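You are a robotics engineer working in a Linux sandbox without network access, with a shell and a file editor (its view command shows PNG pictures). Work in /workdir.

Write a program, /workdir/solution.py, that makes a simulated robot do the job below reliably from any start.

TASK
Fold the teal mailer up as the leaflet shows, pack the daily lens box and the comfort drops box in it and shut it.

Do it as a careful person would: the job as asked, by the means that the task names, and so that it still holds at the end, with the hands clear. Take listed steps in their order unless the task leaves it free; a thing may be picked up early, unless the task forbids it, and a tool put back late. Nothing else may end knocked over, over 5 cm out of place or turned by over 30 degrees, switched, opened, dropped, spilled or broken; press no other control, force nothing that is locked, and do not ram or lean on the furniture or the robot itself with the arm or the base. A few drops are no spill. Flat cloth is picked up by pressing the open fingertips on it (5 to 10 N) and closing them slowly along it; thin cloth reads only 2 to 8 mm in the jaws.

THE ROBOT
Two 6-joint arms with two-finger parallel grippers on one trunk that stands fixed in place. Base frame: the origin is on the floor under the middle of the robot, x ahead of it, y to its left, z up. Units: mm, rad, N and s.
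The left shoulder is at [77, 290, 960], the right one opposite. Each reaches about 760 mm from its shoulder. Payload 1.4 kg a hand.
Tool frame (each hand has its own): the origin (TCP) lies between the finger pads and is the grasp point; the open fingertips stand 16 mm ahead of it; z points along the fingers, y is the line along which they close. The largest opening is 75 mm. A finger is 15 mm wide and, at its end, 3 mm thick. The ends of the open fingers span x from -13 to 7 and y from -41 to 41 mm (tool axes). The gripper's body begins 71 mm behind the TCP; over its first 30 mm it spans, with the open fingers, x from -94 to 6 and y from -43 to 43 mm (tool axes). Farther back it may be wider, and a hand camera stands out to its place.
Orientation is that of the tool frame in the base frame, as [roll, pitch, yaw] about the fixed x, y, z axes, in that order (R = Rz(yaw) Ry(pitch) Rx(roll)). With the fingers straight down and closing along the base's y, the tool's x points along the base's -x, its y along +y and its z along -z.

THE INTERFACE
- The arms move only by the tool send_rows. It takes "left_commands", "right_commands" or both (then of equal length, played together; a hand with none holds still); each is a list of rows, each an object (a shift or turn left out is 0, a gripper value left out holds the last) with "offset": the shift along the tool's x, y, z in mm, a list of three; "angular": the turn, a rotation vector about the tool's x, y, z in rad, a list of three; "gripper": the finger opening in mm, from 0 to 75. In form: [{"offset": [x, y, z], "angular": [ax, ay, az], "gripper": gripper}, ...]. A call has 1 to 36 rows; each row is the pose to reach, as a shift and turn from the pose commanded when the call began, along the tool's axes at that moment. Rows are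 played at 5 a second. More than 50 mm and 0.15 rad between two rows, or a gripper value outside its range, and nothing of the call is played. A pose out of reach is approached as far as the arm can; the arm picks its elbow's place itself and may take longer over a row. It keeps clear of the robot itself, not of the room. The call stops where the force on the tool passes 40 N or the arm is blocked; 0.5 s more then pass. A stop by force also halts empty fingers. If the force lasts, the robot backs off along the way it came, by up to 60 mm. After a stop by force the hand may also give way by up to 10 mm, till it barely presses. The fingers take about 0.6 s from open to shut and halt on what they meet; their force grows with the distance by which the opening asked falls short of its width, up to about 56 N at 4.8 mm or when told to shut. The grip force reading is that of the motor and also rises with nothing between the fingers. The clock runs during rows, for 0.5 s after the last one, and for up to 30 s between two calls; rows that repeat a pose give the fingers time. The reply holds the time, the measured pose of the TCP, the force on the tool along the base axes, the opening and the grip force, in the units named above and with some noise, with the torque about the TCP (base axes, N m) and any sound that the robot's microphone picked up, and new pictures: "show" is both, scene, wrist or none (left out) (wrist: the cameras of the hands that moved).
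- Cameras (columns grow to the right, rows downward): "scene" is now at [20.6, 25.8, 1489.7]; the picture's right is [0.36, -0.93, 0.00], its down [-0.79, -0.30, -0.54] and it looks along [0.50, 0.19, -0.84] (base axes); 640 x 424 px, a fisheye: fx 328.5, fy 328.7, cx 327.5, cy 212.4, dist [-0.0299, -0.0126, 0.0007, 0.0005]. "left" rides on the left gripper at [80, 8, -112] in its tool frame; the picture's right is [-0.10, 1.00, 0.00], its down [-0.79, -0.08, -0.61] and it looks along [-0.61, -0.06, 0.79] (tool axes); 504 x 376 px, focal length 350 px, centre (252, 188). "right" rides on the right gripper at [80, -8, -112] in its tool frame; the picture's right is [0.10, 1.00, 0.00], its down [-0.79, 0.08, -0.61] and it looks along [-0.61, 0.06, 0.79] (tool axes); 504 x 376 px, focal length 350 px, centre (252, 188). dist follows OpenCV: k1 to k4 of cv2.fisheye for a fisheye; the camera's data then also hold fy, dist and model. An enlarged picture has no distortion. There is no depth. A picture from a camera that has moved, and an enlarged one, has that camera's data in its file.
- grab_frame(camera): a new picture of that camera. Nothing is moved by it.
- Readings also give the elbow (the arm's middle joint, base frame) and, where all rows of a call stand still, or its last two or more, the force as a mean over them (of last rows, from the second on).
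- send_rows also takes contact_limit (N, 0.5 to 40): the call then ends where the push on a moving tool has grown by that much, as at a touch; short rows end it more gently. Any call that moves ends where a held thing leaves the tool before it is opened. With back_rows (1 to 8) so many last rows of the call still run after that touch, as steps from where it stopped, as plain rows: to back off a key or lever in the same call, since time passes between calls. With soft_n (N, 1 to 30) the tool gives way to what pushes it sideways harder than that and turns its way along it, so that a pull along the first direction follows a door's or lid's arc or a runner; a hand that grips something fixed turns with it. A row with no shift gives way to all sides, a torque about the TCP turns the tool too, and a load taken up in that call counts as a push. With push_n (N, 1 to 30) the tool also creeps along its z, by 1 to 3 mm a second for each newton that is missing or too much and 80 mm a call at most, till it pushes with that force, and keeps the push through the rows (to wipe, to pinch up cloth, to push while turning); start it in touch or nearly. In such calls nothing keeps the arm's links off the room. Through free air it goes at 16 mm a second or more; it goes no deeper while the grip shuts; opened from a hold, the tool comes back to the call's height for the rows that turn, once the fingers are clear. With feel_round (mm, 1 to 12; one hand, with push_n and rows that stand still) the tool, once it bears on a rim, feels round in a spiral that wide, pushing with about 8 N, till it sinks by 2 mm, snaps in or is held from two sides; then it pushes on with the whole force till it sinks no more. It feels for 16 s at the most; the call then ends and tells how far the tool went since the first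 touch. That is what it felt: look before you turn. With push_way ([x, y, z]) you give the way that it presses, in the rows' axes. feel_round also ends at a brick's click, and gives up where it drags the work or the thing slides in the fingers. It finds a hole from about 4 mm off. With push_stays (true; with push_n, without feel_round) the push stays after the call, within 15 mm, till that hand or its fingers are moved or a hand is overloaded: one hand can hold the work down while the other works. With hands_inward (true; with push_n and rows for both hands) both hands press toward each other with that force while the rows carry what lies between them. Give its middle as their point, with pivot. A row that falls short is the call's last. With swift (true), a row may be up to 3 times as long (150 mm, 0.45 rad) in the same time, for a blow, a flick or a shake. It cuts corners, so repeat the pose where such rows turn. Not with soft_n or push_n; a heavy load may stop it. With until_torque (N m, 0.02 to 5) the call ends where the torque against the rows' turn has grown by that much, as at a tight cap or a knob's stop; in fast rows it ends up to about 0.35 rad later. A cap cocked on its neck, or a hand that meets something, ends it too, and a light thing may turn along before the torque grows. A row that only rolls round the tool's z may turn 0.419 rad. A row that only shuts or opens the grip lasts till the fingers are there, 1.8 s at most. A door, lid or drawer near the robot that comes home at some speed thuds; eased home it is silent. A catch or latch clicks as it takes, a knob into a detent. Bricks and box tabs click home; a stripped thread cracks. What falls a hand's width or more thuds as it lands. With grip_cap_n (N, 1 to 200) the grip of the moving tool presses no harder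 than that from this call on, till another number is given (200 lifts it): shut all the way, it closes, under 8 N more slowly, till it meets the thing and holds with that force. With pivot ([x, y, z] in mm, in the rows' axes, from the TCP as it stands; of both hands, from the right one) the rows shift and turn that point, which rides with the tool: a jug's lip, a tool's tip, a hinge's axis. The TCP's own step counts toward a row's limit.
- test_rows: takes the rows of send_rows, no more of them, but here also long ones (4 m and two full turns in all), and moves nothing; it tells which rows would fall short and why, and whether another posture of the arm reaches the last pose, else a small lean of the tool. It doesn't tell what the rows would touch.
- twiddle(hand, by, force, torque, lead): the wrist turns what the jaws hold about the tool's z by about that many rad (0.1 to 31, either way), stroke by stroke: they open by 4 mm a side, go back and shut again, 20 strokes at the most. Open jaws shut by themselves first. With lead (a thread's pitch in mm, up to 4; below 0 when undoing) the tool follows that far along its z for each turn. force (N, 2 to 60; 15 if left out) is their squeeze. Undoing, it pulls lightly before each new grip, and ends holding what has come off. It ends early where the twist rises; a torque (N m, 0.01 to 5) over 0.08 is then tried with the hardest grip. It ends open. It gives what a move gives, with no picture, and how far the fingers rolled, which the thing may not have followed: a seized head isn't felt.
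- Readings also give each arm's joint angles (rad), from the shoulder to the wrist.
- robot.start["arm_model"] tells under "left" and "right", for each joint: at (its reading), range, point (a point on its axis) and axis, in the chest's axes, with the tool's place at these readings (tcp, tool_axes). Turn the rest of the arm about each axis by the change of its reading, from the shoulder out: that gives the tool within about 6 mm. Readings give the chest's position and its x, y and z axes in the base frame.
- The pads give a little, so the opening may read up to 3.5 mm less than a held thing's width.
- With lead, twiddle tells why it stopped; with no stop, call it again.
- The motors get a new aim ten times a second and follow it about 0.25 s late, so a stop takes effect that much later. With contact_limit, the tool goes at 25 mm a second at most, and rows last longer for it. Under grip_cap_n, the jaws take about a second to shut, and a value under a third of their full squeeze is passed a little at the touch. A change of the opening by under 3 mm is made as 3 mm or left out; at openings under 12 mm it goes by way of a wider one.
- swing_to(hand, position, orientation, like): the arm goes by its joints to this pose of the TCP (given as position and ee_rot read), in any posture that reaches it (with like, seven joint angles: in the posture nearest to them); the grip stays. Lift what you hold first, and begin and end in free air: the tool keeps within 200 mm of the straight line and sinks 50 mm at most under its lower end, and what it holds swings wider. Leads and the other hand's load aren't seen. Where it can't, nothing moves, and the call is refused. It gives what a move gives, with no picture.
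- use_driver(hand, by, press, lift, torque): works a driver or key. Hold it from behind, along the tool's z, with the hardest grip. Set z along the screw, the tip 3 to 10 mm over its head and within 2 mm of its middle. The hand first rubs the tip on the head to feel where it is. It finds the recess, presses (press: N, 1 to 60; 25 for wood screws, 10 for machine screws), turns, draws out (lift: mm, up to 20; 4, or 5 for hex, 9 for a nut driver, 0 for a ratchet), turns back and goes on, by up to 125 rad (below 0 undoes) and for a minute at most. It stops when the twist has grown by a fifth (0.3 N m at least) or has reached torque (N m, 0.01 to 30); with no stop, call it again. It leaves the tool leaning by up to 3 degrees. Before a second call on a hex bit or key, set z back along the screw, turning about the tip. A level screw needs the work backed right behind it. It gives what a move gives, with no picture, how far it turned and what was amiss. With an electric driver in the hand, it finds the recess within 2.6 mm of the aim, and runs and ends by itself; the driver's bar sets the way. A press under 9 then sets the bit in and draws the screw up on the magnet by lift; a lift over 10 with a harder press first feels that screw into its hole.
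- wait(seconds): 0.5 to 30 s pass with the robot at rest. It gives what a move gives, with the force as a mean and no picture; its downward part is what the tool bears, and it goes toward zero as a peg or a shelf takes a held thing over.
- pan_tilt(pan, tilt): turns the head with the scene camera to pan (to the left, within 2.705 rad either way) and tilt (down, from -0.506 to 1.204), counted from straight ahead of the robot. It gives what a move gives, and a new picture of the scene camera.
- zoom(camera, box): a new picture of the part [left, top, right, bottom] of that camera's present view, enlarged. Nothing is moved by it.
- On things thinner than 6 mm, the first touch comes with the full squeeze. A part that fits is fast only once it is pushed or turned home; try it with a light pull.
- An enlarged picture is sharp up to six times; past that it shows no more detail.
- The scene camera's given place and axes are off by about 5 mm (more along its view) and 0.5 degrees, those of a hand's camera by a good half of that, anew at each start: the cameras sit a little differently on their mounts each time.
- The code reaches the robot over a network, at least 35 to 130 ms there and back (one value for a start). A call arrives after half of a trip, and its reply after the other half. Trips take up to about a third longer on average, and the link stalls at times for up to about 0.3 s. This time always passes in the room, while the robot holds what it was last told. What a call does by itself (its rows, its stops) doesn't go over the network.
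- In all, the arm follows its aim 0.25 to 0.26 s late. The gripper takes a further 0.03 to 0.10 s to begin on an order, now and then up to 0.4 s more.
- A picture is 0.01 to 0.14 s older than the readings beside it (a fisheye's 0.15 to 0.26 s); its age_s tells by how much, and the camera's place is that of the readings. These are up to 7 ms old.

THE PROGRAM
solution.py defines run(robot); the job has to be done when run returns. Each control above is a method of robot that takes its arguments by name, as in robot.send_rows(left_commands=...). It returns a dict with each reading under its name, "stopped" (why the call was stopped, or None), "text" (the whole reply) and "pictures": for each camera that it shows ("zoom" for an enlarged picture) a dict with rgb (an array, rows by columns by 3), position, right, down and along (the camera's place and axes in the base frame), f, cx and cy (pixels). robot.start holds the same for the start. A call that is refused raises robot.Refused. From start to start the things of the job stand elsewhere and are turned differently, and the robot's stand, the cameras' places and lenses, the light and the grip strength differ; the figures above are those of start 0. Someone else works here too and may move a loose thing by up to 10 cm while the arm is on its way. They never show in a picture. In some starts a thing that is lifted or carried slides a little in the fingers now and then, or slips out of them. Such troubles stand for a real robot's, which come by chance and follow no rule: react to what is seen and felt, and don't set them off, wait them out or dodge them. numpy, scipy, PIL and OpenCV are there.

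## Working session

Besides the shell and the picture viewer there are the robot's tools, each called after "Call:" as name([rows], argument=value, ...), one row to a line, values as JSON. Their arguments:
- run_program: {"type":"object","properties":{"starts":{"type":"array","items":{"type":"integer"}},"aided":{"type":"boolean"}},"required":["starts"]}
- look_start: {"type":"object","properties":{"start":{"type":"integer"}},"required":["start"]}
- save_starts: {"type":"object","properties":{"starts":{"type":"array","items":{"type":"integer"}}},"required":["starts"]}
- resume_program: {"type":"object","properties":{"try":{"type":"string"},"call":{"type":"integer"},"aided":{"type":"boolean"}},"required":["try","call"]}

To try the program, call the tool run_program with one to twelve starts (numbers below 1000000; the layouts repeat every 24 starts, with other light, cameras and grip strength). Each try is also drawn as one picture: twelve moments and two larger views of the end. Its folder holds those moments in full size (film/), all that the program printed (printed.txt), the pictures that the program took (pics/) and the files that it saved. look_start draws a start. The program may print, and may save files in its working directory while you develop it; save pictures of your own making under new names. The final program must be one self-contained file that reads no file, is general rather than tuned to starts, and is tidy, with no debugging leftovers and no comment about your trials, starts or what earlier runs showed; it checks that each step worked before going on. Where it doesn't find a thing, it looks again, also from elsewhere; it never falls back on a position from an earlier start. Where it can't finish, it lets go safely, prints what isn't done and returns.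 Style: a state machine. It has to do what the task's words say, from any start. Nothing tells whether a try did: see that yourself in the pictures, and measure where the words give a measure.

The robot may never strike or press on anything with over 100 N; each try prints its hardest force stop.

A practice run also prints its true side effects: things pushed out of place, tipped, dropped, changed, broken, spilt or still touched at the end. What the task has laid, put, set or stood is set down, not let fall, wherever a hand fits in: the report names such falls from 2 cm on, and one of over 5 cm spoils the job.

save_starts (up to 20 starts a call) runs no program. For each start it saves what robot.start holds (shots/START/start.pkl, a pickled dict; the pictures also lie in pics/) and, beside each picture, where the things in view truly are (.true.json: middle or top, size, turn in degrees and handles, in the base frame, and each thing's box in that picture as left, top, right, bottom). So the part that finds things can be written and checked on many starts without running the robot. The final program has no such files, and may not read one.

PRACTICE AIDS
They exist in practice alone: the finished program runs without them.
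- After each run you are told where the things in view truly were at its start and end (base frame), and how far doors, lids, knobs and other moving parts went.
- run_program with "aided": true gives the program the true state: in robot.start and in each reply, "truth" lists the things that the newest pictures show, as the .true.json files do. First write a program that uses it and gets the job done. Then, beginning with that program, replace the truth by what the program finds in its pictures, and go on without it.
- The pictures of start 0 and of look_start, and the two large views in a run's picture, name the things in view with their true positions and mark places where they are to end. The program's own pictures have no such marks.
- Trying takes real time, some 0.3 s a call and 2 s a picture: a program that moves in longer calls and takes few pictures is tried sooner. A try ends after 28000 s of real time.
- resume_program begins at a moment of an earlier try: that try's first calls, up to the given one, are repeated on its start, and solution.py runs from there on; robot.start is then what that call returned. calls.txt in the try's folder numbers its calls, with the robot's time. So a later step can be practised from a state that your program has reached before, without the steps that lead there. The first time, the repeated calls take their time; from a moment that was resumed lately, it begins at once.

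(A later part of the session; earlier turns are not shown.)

```bash
cd /workdir; ls; ls dev; cat dev/lib0.py
```

```text
__pycache__
dev
pics
runs
shots
solution.py
start0
cal0.pkl
core.py
e1.py
e2.py
e3.py
e4.py
e5.py
e6.py
exp_common.py
kin.py
lib0.py
mk.sh
mock.py
t2.py
t3.py
t4.py
t5.py
t6.py
t7.py
t_kin.py
v1.py
v2.py
v3.py
vis0.py
import numpy as np, cv2, time, pickle
from scipy.spatial.transform import Rotation as Rot
np.set_printoptions(precision=1, suppress=True, linewidth=200)
def rpy(a): return Rot.from_euler('xyz', a).as_matrix()
def rv(v): return Rot.from_rotvec(v).as_matrix()
def logR(R): return Rot.from_matrix(R).as_rotvec()
def unit(v):
    v=np.asarray(v,float); return v/np.linalg.norm(v)
def frame(z, y):
    z=unit(z); y=np.asarray(y,float); y=unit(y-z*(y@z)); return np.column_stack([np.cross(y,z),y,z])
DOWN=frame([0,0,-1],[0,1,0])
LOG=[]
class Bot:
    def __init__(s, robot):
        s.r=robot; s.last=robot.start; s.cmd={}; s.grip={}
        for h in ('left','right'):
            s.cmd[h]=s.meas(h); s.grip[h]=s.last[h+'_width']
    def meas(s,h): return np.array(s.last[h+'_position'],float), rpy(s.last[h+'_ee_rot'])
    def force(s,h): return np.array(s.last[h+'_contact_force'])
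    def play(s, paths, **kw):
        """paths: hand -> list of (p,R,g)"""
        n=max(len(p) for p in paths.values())
        for i0 in range(0,n,36):
            args={}; ends={}
            for h,path in paths.items():
                path=list(path)+[path[-1]]*(n-len(path))
                p0,R0=s.cmd[h]; rows=[]
                for p,R,g in path[i0:i0+36]:
                    row={'offset':[float(x) for x in R0.T@(p-p0)],'angular':[float(x) for x in logR(R0.T@R)]}
                    if g is not None: row['gripper']=float(g); s.grip[h]=g
                    rows.append(row); ends[h]=(np.array(p,float),R)
                args[h+'_commands']=rows
            s.last=s.r.send_rows(**args,**kw)
            extra=[l for l in s.last['text'].split('\n') if not l.startswith(('clock','left_','right_','chest','head','left joints allow','right joints allow'))]
            if extra and 'changed by as much' not in extra[0]: print('NOTE',' | '.join(extra)[:400])
            ex={k:v for k,v in s.last.items() if k not in s.r.start and 'joints allow' not in k and k!='truth'}
            if ex: print('EXTRA',str(ex)[:300])
            if s.last['stopped']:
                for h,path in paths.items():
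                    pm,Rm=s.meas(h)
                    if "row's line" in s.last['stopped']:
                        pts=[s.cmd[h]]+[x[:2] for x in path[i0:i0+36]]; best=None
                        for a,c in zip(pts,pts[1:]):
                            d=c[0]-a[0]; t=np.clip((pm-a[0])@d/max(d@d,1e-9),0,1); x=a[0]+t*d
                            if best is None or np.linalg.norm(x-pm)<best[0]: best=(np.linalg.norm(x-pm),x,a[1]@rv(t*logR(a[1].T@c[1])))
                        s.cmd[h]=best[1:]
                    else: s.cmd[h]=(pm,Rm)
                return False
            s.cmd.update(ends)
            for h in paths: LOG.append((h,s.cmd[h],s.meas(h),np.delete(s.last[h+'_joint angles'],2),s.force(h),np.array(s.last[h+'_moment'])))
        return True
    def line(s,a,b,g=None,step=40,astep=0.13):
        (p0,R0),(p1,R1)=a[:2],b[:2]
        p1=np.asarray(p1,float)
        w=logR(R0.T@R1); n=max(1,int(np.ceil(max(np.linalg.norm(p1-p0)/step,np.linalg.norm(w)/astep))))
        return [(p0+(p1-p0)*k/n,R0@rv(w*k/n),g) for k in range(1,n+1)]
    def go(s,h,p,R=None,g=None,step=40,hold=0,**kw):
        R=s.cmd[h][1] if R is None else R
        path=s.line(s.cmd[h],(p,R),g,step)
        return s.play({h:path+[path[-1]]*hold},**kw)
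    def err(s,h):
        p,R=s.meas(h); pc,Rc=s.cmd[h]
        return p-pc, np.degrees(logR(R@Rc.T))
    def say(s,h,tag=''):
        e,a=s.err(h)
        print(tag,h,'t',s.last['clock'],'p',s.meas(h)[0],'e',e,'a',a,'F',s.force(h),'w',s.last[h+'_width'])
    def zoom_at(s,p,half=60,cam='scene',pic=None):
        c=pic or s.scene
        uv=project(c,np.array([p],float))[0]
        H,W=c['rgb'].shape[:2]
        x=float(np.clip(uv[0],half,W-half)); y=float(np.clip(uv[1],half,H-half))
        r=s.r.zoom(camera=cam,box=[x-half,y-half,x+half,y+half])
        s.truth=r.get('truth')
        return r['pictures']['zoom']
    def head(s,pan,tilt):
        s.last=s.r.pan_tilt(pan=pan,tilt=tilt); s.scene=s.last['pictures']['scene']
def project(c,P):
    d=np.asarray(P,float)-c['position']
    x,y,z=d@c['right'],d@c['down'],d@c['along']
    if c.get('model')=='fisheye':
        r=np.hypot(x,y)+1e-9; t=np.arctan2(r,z); k=c['dist']
        td=t*(1+k[0]*t**2+k[1]*t**4+k[2]*t**6+k[3]*t**8)
        return np.stack([c['cx']+c['f']*td*x/r,c['cy']+c['fy']*td*y/r],-1)
    return np.stack([c['cx']+c['f']*x/z,c['cy']+c['f']*y/z],-1)
```

```bash
cd /workdir; cat dev/kin.py; cat dev/exp_common.py; cat dev/core.py; cat dev/mk.sh; cat dev/mock.py
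```

```text
MIR=np.diag([1.,-1.,1.])
QLO=np.array([-2.583,-1.535,0.035,-1.535,0.035,-2.059]); QHI=np.array([3.019,2.059,3.054,1.535,3.106,2.059])
WRIST=np.array([-44.,0,-166.3]); BASE=np.array([60.,-300,960]); UP=np.array([0,0,1.])
def chain(h,q):
    rad=np.array([np.cos(q[0]),np.sin(q[0]),0]); n=np.array([-rad[1],rad[0],0])
    way=lambda a: rad*np.sin(a)+UP*np.cos(a)
    S=BASE+20*rad; E=S+264*way(q[1]); J=E+252.24*way(q[1]+q[2]-0.2402)
    d=way(q[1]+q[2]+q[3]); W=J+74*d; e=np.cross(n,d)
    z=np.cos(q[4])*n+np.sin(q[4])*d; x=np.cos(q[5])*e+np.sin(q[5])*np.cross(z,e)
    R=np.column_stack([x,np.cross(z,x),z]); pts=np.array([S,E,J,W,W-R@WRIST])
    return (pts@MIR,MIR@R@MIR) if h=='left' else (pts,R)
def fk(h,q):
    pts,R=chain(h,q); return pts[-1],R
def ik(h,p,R):
    p=np.asarray(p,float)
    if h=='left': p,R=MIR@p,MIR@R@MIR
    W=p+R@WRIST-BASE; az=np.arctan2(W[1],W[0])
    rad=np.array([np.cos(az),np.sin(az),0]); n=np.array([-rad[1],rad[0],0]); z=R[:,2]
    q5=np.arccos(np.clip(z@n,-1,1)); d=unit(z-(z@n)*n); e=np.cross(n,d)
    q6=np.arctan2(-R[:,1]@e,R[:,0]@e); a=np.arctan2(d@rad,d[2])%(2*np.pi)
    J=W-74*d-20*rad; r,hh=J@rad,J[2]; D=np.hypot(r,hh)
    c=(D*D-264**2-252.24**2)/(2*264*252.24)
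    if abs(c)>1: return None
    b=np.arccos(c); q2=np.arctan2(r,hh)-np.arctan2(252.24*np.sin(b),264+252.24*c); q3=b+0.2402
    return np.array([az,q2,q3,(a-q2-q3+np.pi)%(2*np.pi)-np.pi,q5,q6])
def margin(h,p,R):
    q=ik(h,p,R)
    if q is None: return -9.
    lo=QLO.copy(); lo[2]=0.45
    return float(min((q-lo).min(),(QHI-q).min()))
def jpath(h,a,b,g=None,step=40,astep=0.12):
    qa,qb=ik(h,*a[:2]),ik(h,*b[:2])
    fine=[fk(h,qa+(qb-qa)*t) for t in np.linspace(0,1,21)]
    big=max(max(np.linalg.norm(u[0]-v[0])/step,np.linalg.norm(logR(u[1].T@v[1]))/astep) for u,v in zip(fine,fine[1:]))
    n=max(1,int(np.ceil(big*20)))
    return [fk(h,qa+(qb-qa)*k/n)+(g,) for k in range(1,n+1)]
def jac(h,q,tip):
    """3x6 linear Jacobian (mm/rad) of a point given in tool axes, and the 3x6 angular one"""
    p,R=fk(h,q); x=p+R@tip; J=np.zeros((3,6)); A=np.zeros((3,6))
    for i in range(6):
        d=np.zeros(6); d[i]=1e-5; p1,R1=fk(h,q+d); J[:,i]=(p1+R1@tip-x)/1e-5; S=(R1@R.T)/1e-5; A[:,i]=S[2,1],S[0,2],S[1,0]
    return J,A
SHORT={'left front ear':'LFe','right front ear':'RFe','left back ear':'LBe','right back ear':'RBe','left inner wall':'Li','right inner wall':'Ri','left wall top':'Lt','right wall top':'Rt','left outer wall':'Lo','right outer wall':'Ro','front wall':'F','back wall':'B','lid':'lid','left lid wing':'Lw','right lid wing':'Rw'}
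def tr(truth):
    if isinstance(truth,dict): truth=truth.get('things',truth)
    s=[]
    for t in truth or []:
        n=t['name']
        if n=='teal mailer': s.insert(0,'M%s y%s t%s'%(t['centre'],t['yaw'],t['tilt']))
        elif 'now' in t and abs(t['now'])>0.5: s.append('%s=%.0f'%(SHORT.get(n[12:],n[12:]),t['now']))
    return ' '.join(s)
def mailer_frame(truth):
    t=[t for t in truth if t['name']=='teal mailer'][0]
    a=np.radians(t['yaw']+90); return np.array([t['centre'][0],t['centre'][1],740.]), rv([0,0,a])
def snap(b,tag,p=None,half=70):
    z=b.zoom_at(p if p is not None else b.focus,half)
    print('   ',tag,tr(b.truth)); b.shots.append((tag,z['rgb']))
def wsnap(b,tag,h):
    r=b.r.grab_frame(camera=h); b.truth=r.get('truth')
    print('   ',tag,tr(b.truth)); b.shots.append((tag,r['pictures'][h]['rgb']))
def sheet(b,cols=4,size=400):
    from PIL import Image
    n=len(b.shots); rows=(n+cols-1)//cols; hh=size*3//4
    im=np.zeros((rows*hh,cols*size,3),np.uint8)
    for i,(tag,s) in enumerate(b.shots):
        k=size/max(s.shape[:2]); s=cv2.resize(s,None,fx=k,fy=k,interpolation=cv2.INTER_AREA); o=max(0,(s.shape[0]-hh)//2); s=s[o:o+hh,:size]
        s=(255*(s/255.)**0.75).astype(np.uint8)
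        cv2.putText(s,str(tag),(5,20),0,0.6,(255,255,0),2)
        im[i//cols*hh:i//cols*hh+s.shape[0],i%cols*size:i%cols*size+s.shape[1]]=s
    Image.fromarray(im).save('sheet.png')
def jgo(b,h,p,R,g=None,hold=0):
    assert margin(h,p,R)>0,(h,p,ik(h,p,R))
    path=jpath(h,b.cmd[h],(np.array(p,float),R),g); return b.play({h:path+[path[-1]]*hold})
KQ=np.array([300.,300,300,14,10,10]); SAG=np.array([0,-0.6,-2,-8,-5,0])/1000
def gravt(h,q):
    def E(q):
        pts,R=chain(h,q); return 9.81e-3*(0.7*pts[0][2]+1.2*pts[1][2]+0.97*pts[2][2]+0.4*pts[3][2]+0.6*(pts[4]+R@[-40,0,-90])[2])
    return np.array([(E(q+1e-5*e)-E(q))/1e-5 for e in np.eye(6)])
CAL={'right':(np.array([-8.1,-13.0,6.0,-23.8,-14.4,30.2])/1000,np.array([-3.5,2.2,2.3]),np.array([-6.9,-3.1,0.4])/1000),
     'left':(np.array([14.7,-6.8,2.9,-30.1,40.4,42.7])/1000,np.array([0.7,0.1,-0.7]),np.array([-3.7,-3.6,-1.8])/1000)}
class Rig(Bot):
    def __init__(s,robot):
        Bot.__init__(s,robot); s.shots=[]; s.aim={h:s.true(h) for h in s.cmd}; s.trim={h:np.zeros(6) for h in s.cmd}
    def dq(s,h,q): return CAL[h][0]+SAG*gravt(h,q)
    def true(s,h):
        q=ik(h,*s.meas(h)); return fk(h,q+s.dq(h,q))
    def tip(s,h,tip):
        p,R=s.true(h); return p+R@tip
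    def nominal(s,h,p,R,F=None,tip=None):
        q=ik(h,p,R)
        assert q is not None and (q>QLO).all() and (q<QHI).all(),(h,p,q)
        d=-s.dq(h,q)+s.trim[h]
        if F is not None: d=d+jac(h,q,tip)[0].T@F/1000/KQ
        return fk(h,q+d)
    def run(s,paths,step=40,hold=0,**kw):
        """paths: hand -> list of (p,R,g[,F,tip]) true poses, one row each (split where too long)"""
        n=max(len(p) for p in paths.values()); rows={h:[] for h in paths}; prev={h:s.cmd[h] for h in paths}
        for i in range(n):
            seg={}
            for h,path in paths.items():
                w=path[min(i,len(path)-1)]; seg[h]=(s.nominal(h,w[0],w[1],*w[3:]),w[2])
            m=max(len(s.line(prev[h],seg[h][0],None,step)) for h in paths)
            for h in paths:
                (p0,R0),((p1,R1),g)=prev[h],seg[h]; w=logR(R0.T@R1)
                rows[h]+=[(p0+(p1-p0)*k/m,R0@rv(w*k/m),g) for k in range(1,m+1)]; prev[h]=(p1,R1)
        ok=s.play({h:r+[r[-1]]*hold for h,r in rows.items()},**kw)
        for h,path in paths.items(): s.aim[h]=path[-1][:2] if ok else s.true(h)
        return ok
    def to(s,h,x,R,tip,g=None,F=None,**kw):
        return s.run({h:[(x-R@tip,R,g)+(() if F is None else (np.asarray(F,float),tip))]},**kw)
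    def swing(s,h,x,R,tip,g=None,**kw):
        s.trim[h]=np.zeros(6); return s.run({h:jpath(h,s.aim[h],(x-R@tip,R),g)},step=49,**kw)
    def settle(s,h,n=2,tol=0.7):
        p,R=s.aim[h]
        for i in range(n):
            pt,Rt=s.true(h)
            if np.linalg.norm(pt+Rt@TIP-p-R@TIP)<tol: break
            s.trim[h]=np.clip(s.trim[h]+ik(h,p,R)-ik(h,pt,Rt),-0.03,0.03); s.run({h:[(p,R,None)]},hold=1)
TIP=np.array([1.5,0,16])
O0=np.array([463.3,-57.9,740]); M0=rv([0,0,np.radians(3.59)])
def run(robot):
    b=Rig(robot)
    try: work(b)
    finally:
        if b.shots: sheet(b)
        pickle.dump(LOG,open('log.pkl','wb'))
def best(h,x,tip,cands): return max(cands,key=lambda R:margin(h,x-R@tip,R))
def rad(d): return np.radians(d)
#!/bin/bash
cd /workdir; cat dev/lib0.py dev/kin.py dev/exp_common.py dev/core.py dev/$1.py > solution.py; python3 -m py_compile solution.py
python3 dev/mock.py 2>&1 | tail -5
import sys,pickle,numpy as np,copy,os,io,contextlib
os.chdir('/tmp'); ns={}; exec(open('/workdir/solution.py').read(),ns)
from scipy.spatial.transform import Rotation as Rot
class Mock:
    Refused=RuntimeError
    def __init__(s,n):
        s.start=pickle.load(open(f'/workdir/shots/{n}/start.pkl','rb')); s.start['truth']=[]; s.st=copy.deepcopy(s.start); s.n=0; s.t=0
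        s.st['pictures']['zoom']=s.st['pictures']['left']; s.st['text']=''
    def rep(s): s.n+=1; s.st['clock']=round(s.t,1); return dict(s.st,pictures=s.st['pictures']) if 0 else dict(s.st)
    def send_rows(s,left_commands=None,right_commands=None,**kw):
        for h,rows in (('left',left_commands),('right',right_commands)):
            if not rows: continue
            assert len(rows)<=36; p=np.array(s.st[h+'_position']); R=ns['rpy'](s.st[h+'_ee_rot']); pp,pR=p,R
            for r in rows:
                p1=p+R@r['offset']; R1=R@ns['rv'](r['angular'])
                assert np.linalg.norm(p1-pp)<=50 and np.linalg.norm(ns['logR'](pR.T@R1))<=0.15
                assert ns['margin'](h,p1,R1)>-0.2,(h,p1,ns['ik'](h,p1,R1)); pp,pR=p1,R1
                if 'gripper' in r: s.st[h+'_width']=r['gripper']
            s.st[h+'_position']=list(p1); s.st[h+'_ee_rot']=list(Rot.from_matrix(R1).as_euler('xyz')); s.st[h+'_joint angles']=list(np.insert(ns['ik'](h,p1,R1),2,0))
        s.t+=0.5+0.2*len(left_commands or right_commands); return s.rep()
    def __getattr__(s,k): return lambda **kw: s.rep()
m=Mock(int(sys.argv[1]) if len(sys.argv)>1 else 0)
with contextlib.redirect_stdout(io.StringIO()): ns['run'](m)
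print('mock ok',m.n,'calls',round(m.t),'s')
```

```bash
cd /workdir; cat dev/e5.py; cat dev/vis0.py; sed -n 1,60p dev/t7.py; ls runs pics start0/pics
```

```text
def work(b):
    o,M=O0,M0; W=lambda u,v,z: o+M@np.array([u,v,z]); U,V=M[:,0],M[:,1]
    b.head(-0.1,1.1); b.focus=W(-60,0,10); v=-22; uh=105
    Rl=frame(-V*0.8+0.5*U-UP,V+U)
    b.swing('left',W(uh,v,30),Rl,TIP,0); b.to('left',W(uh,v,3),Rl,TIP,step=10); b.to('left',W(uh,v,3),Rl,TIP,F=-UP*18-U*2,step=10,hold=1); b.say('left'); print(M.T@(b.tip('left',TIP)-o))
    h='right'; t=rad(7); R=frame(U*np.sin(t)-UP*np.cos(t),-U); tip=np.array([1.5,20,16])
    T=lambda: M.T@(b.tip(h,tip)-o)
    b.swing(h,W(-121,v,20),R,tip,40); b.to(h,W(-121,v,5),R,tip,step=10); b.settle(h); print('above',T())
    b.to(h,W(-121,v,1),R,tip,hold=1); print('down',T(),b.force(h))
    b.to(h,W(-116,v,0.5),R,tip,F=M@[10,0,-1],step=5,hold=1); print(T(),b.force(h))
    def way(th):
        a=np.radians(th); x=np.array([-54,v,1.5])+62*np.array([-np.cos(a),0,np.sin(a)])-[0,0,1]; F=10*np.array([np.cos(a),0,-np.sin(a)])+2*np.array([np.sin(a),0,np.cos(a)])
        return (W(*x)-R@tip,R,None,M@F,tip)
    b.run({h:[way(th) for th in range(0,61,6)]}); print(T(),b.force(h))
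    wsnap(b,'lift',h)
    b.to(h,b.tip(h,tip)-U*50+UP*10,R,tip); wsnap(b,'free',h); snap(b,'free')
    b.r.wait(seconds=10); snap(b,'later')
TH=3.0
def arc(cu,cv,r,a0,a1,n=6): return [(cu+r*np.cos(a),cv+r*np.sin(a)) for a in np.radians(np.linspace(a0,a1,n))]
def flat_outline():
    half=[arc(-116,0,11,0,90)+[(-116,85)], [(-114.5,85),(-113,110),(-98,134),(-60,134),(-56.5,130)],
          [(-54.5,136),(-54.5,151)],[(-51,151),(-47.5,217.5),(-38,217.5)],[(-16,217.5),(16,217.5)],[(38,217.5),(47.5,217.5),(51,151)],[(54.5,151),(54.5,136)],
          [(56.5,130),(60,134),(98,134),(113,110),(114.5,92)],
          [(120,88),(123,97),(129,106),(140,116),(161,130),(194,130),(212,77)],[(219.5,72)]+arc(255.5,52,20,90,0)+[(275.5,0)]]
    for u0,u1 in ((17,39),(-39,-17)): half.append([(u0,79),(u1,79),(u1,83.5),(u0,83.5),(u0,79)])
    P=[];N=[];ID=[];k=0
    for line in half:
        for a,c in zip(line,line[1:]):
            a,c=np.array(a,float),np.array(c,float); L=np.linalg.norm(c-a); d=(c-a)/L; n=max(1,int(L/4))
            for t in (np.arange(n)+0.5)/n:
                x=a+(c-a)*t
                for s in (1,-1): P.append([x[0],s*x[1],TH]); N.append([-d[1],s*d[0],0]); ID.append(k)
            k+=1
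    return np.array(P),np.array(N),np.array(ID)
def tealness(rgb):
    f=rgb.astype(np.float32); return np.minimum(f[...,1],f[...,2]+12)-f[...,0]
def cam_of(pic): return np.array(pic['position'],float), Rot.from_matrix(np.column_stack([pic['right'],pic['down'],pic['along']])).as_matrix()
def proj(pic,c,R,P):
    d=(P-c)@R; z=np.maximum(d[...,2],1)
    return np.stack([pic['cx']+pic['f']*d[...,0]/z,pic['cy']+pic['f']*d[...,1]/z],-1)
def fit_flat(pic,o,M,mask=None,debug=False,ranges=(30,20,12,6,4,3)):
    P0,N0,ID=flat_outline(); P=o+P0@M.T; N=N0@M.T
    c0,R0=cam_of(pic); x=np.zeros(6); t=cv2.GaussianBlur(tealness(pic['rgb']),(0,0),0.7); H,Wd=t.shape
    lvl=np.percentile(t,90)
    pose=lambda x:(c0+x[:3],rv(x[3:]/200)@R0)
    for rng in ranges:
        c,R=pose(x); uv=proj(pic,c,R,P); tv=proj(pic,c,R,P+np.cross(N,M[:,2]))-uv; n=np.stack([tv[:,1],-tv[:,0]],1); n/=np.linalg.norm(n,axis=1)[:,None]+1e-9
        n*=np.sign(((proj(pic,c,R,P+N)-uv)*n).sum(1))[:,None]
        s=np.arange(-rng-1,rng+1.1,0.5); q=(uv[:,None]+s[None,:,None]*n[:,None]).astype(np.float32)
        prof=cv2.remap(t,q[...,0],q[...,1],cv2.INTER_LINEAR,borderMode=cv2.BORDER_REPLICATE)
        g=prof[:,:-4]-prof[:,4:]; sg=s[2:-2]
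        if mask is not None: g=g*(cv2.remap(mask,q[...,0],q[...,1],cv2.INTER_NEAREST)[:,2:-2]==0)
        k=np.clip(np.argmax(g*(1-0.3*np.abs(sg)/rng),1),1,len(sg)-2); i=np.arange(len(k)); a,m,d=g[i,k-1],g[i,k],g[i,k+1]
        off=sg[k]+0.5*np.clip(0.5*(a-d)/np.minimum(a-2*m+d,-1e-3),-1,1)
        ok=(m>0.2*lvl)&(uv[:,0]>2)&(uv[:,0]<Wd-3)&(uv[:,1]>2)&(uv[:,1]<H-3)&((P-c)@R[:,2]>20)
        tgt=uv+off[:,None]*n
        for it in range(4):
            res=lambda x:((proj(pic,*pose(x),P[ok])-tgt[ok])*n[ok]).sum(1)
            r=res(x); J=np.stack([(res(x+1e-3*e)-r)/1e-3 for e in np.eye(6)],1); sc=max(0.6,rng/5); w=1/(1+(r/sc)**2)/sc**2
            pr=np.eye(6)/10**2; Hs=J.T@(w[:,None]*J)+pr; x=x-np.linalg.solve(Hs,J.T@(w*r)+pr@x)
    r=res(x); c,R=pose(x)
    mmpx=np.abs(((proj(pic,c,R,P+N)-proj(pic,c,R,P))*n).sum(1))[ok]
    return dict(c=c,R=R,x=x,n=int((np.abs(r)<1.5).sum()),rms=float(np.median(np.abs(r))) if len(r) else 9,uv=proj(pic,c,R,P),ok=ok,r=r,ID=ID[ok],rmm=-r/mmpx,cov=np.linalg.inv(Hs),tgt=tgt[ok])
def finger_mask(pic):
    f=pic['rgb'].astype(np.float32); dark=((f.max(2)<110)&(tealness(pic['rgb'])<15)).astype(np.uint8)
    dark=cv2.morphologyEx(dark,cv2.MORPH_OPEN,np.ones((5,5),np.uint8)); return cv2.dilate(dark,np.ones((9,9),np.uint8))
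for f in ('lib0','kin'): exec(open(f'dev/{f}.py').read())
import re
from scipy.optimize import least_squares
out=pickle.load(open('runs/014_start0/probe.pkl','rb')); B=[];FREE=[]
for a,m,A,Mv,txt in out:
    if 'every row' in txt: FREE.append({a:A[-1],m:Mv[-1]}); continue
    g=re.match(m+r' hand would fall short: row (\d+).*?\(row (\d+): the arm would meet the other arm; short by ([\d.]+) mm',txt)
    if not g or a+' hand' in txt: continue
    k=int(g.group(1))
    if k<6: continue
    p,R=Mv[k-1]; d=unit(Mv[-1][0]-Mv[4][0]); B.append({a:A[-1],m:(p-d*float(g.group(3)),R)})
print(len(B),len(FREE))
def frames(h,p,R):
    if h=='left': p,R=MIR@p,MIR@R@MIR
    q=ik('right',p,R); pts,R=chain('right',q); S,E,J,W,P=pts; n=np.array([-np.sin(q[0]),np.cos(q[0]),0]); d=unit(W-J); f=unit(J-E)
    Fs=[(P,R),(W,np.column_stack([np.cross(n,d),n,d])),(J,np.column_stack([np.cross(n,f),n,f]))]
    return [(MIR@o,MIR@X) if h=='left' else (o,X) for o,X in Fs]
# capsules: frame, a, b, radius
CAPS=[(0,[0,0,10],[-5,0,-55],16),(0,[-5,0,5],[-70,0,-58],16),(0,[-5,28,-85],[-80,28,-85],20),(0,[-5,-28,-85],[-80,-28,-85],20),(0,[-44,0,-100],[-44,0,-160],34),(0,[-20,-4,-122],[85,-8,-120],8),(0,[86,-8,-120],[88,-8,-120],17),
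      (1,[0,0,0],[-55,0,0],36),(1,[-30,0,-20],[0,0,-74],32),(1,[0,-15,-74],[0,15,-74],34),(2,[0,0,0],[0,0,-200],36)]
K=np.array([c[0] for c in CAPS]); X0=np.array([list(c[1])+list(c[2])+[c[3]] for c in CAPS],float)
def segd(a,b,c,d):
    t=np.linspace(0,1,7)[:,None,None]; P=a+(b-a)*t   # 7,n,3
    v=d-c; w=P[:,:,None]-c[None,None]; s=np.clip((w*v).sum(-1)/(v*v).sum(-1),0,1)
    return np.linalg.norm(w-s[...,None]*v,axis=-1).min(0)
def dist(X,fr):
    S=[]
    for F in fr:
        o=np.array([F[k][0] for k in K]); Rm=np.array([F[k][1] for k in K])
        S.append((o+np.einsum('nij,nj->ni',Rm,X[:,:3]),o+np.einsum('nij,nj->ni',Rm,X[:,3:6])))
    return np.minimum(segd(*S[0],*S[1]),segd(*S[1],*S[0]).T)-X[:,6][:,None]-X[:,6][None]
FB=[[frames(h,*d[h]) for h in ('left','right')] for d in B]; FF=[[frames(h,*d[h]) for h in ('left','right')] for d in FREE]
def rep(X):
    by={}
    for fr in FB:
        D=dist(X,fr); i,j=np.unravel_index(D.argmin(),D.shape); by.setdefault(tuple(sorted((int(i),int(j)))),[]).append(int(round(D.min())))
    print(dict(sorted(by.items()))); print('free',np.sort([dist(X,fr).min() for fr in FF])[:10])
rep(X0)
def res(x):
    X=x.reshape(-1,7); return np.r_[[dist(X,fr).min() for fr in FB],[min(0,dist(X,fr).min()) for fr in FF],(X-X0).ravel()*0.15]
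X1=X0.copy(); X1[:,6]+=5
r=least_squares(res,X1.ravel(),loss='soft_l1',f_scale=4,max_nfev=25); X=r.x.reshape(-1,7); print(X.round().astype(int).tolist()); rep(X)
pics:
blank.png
g.png
leaflet.png

runs:
002_start1
003_start0
004_start0
005_start0
006_start0
007_start0
008_start0
009_start0
010_start0
011_start0
012_start0
013_start0
014_start0

start0/pics:
000_left.json
000_left.png
000_right.json
000_right.png
000_scene.json
000_scene.png
```

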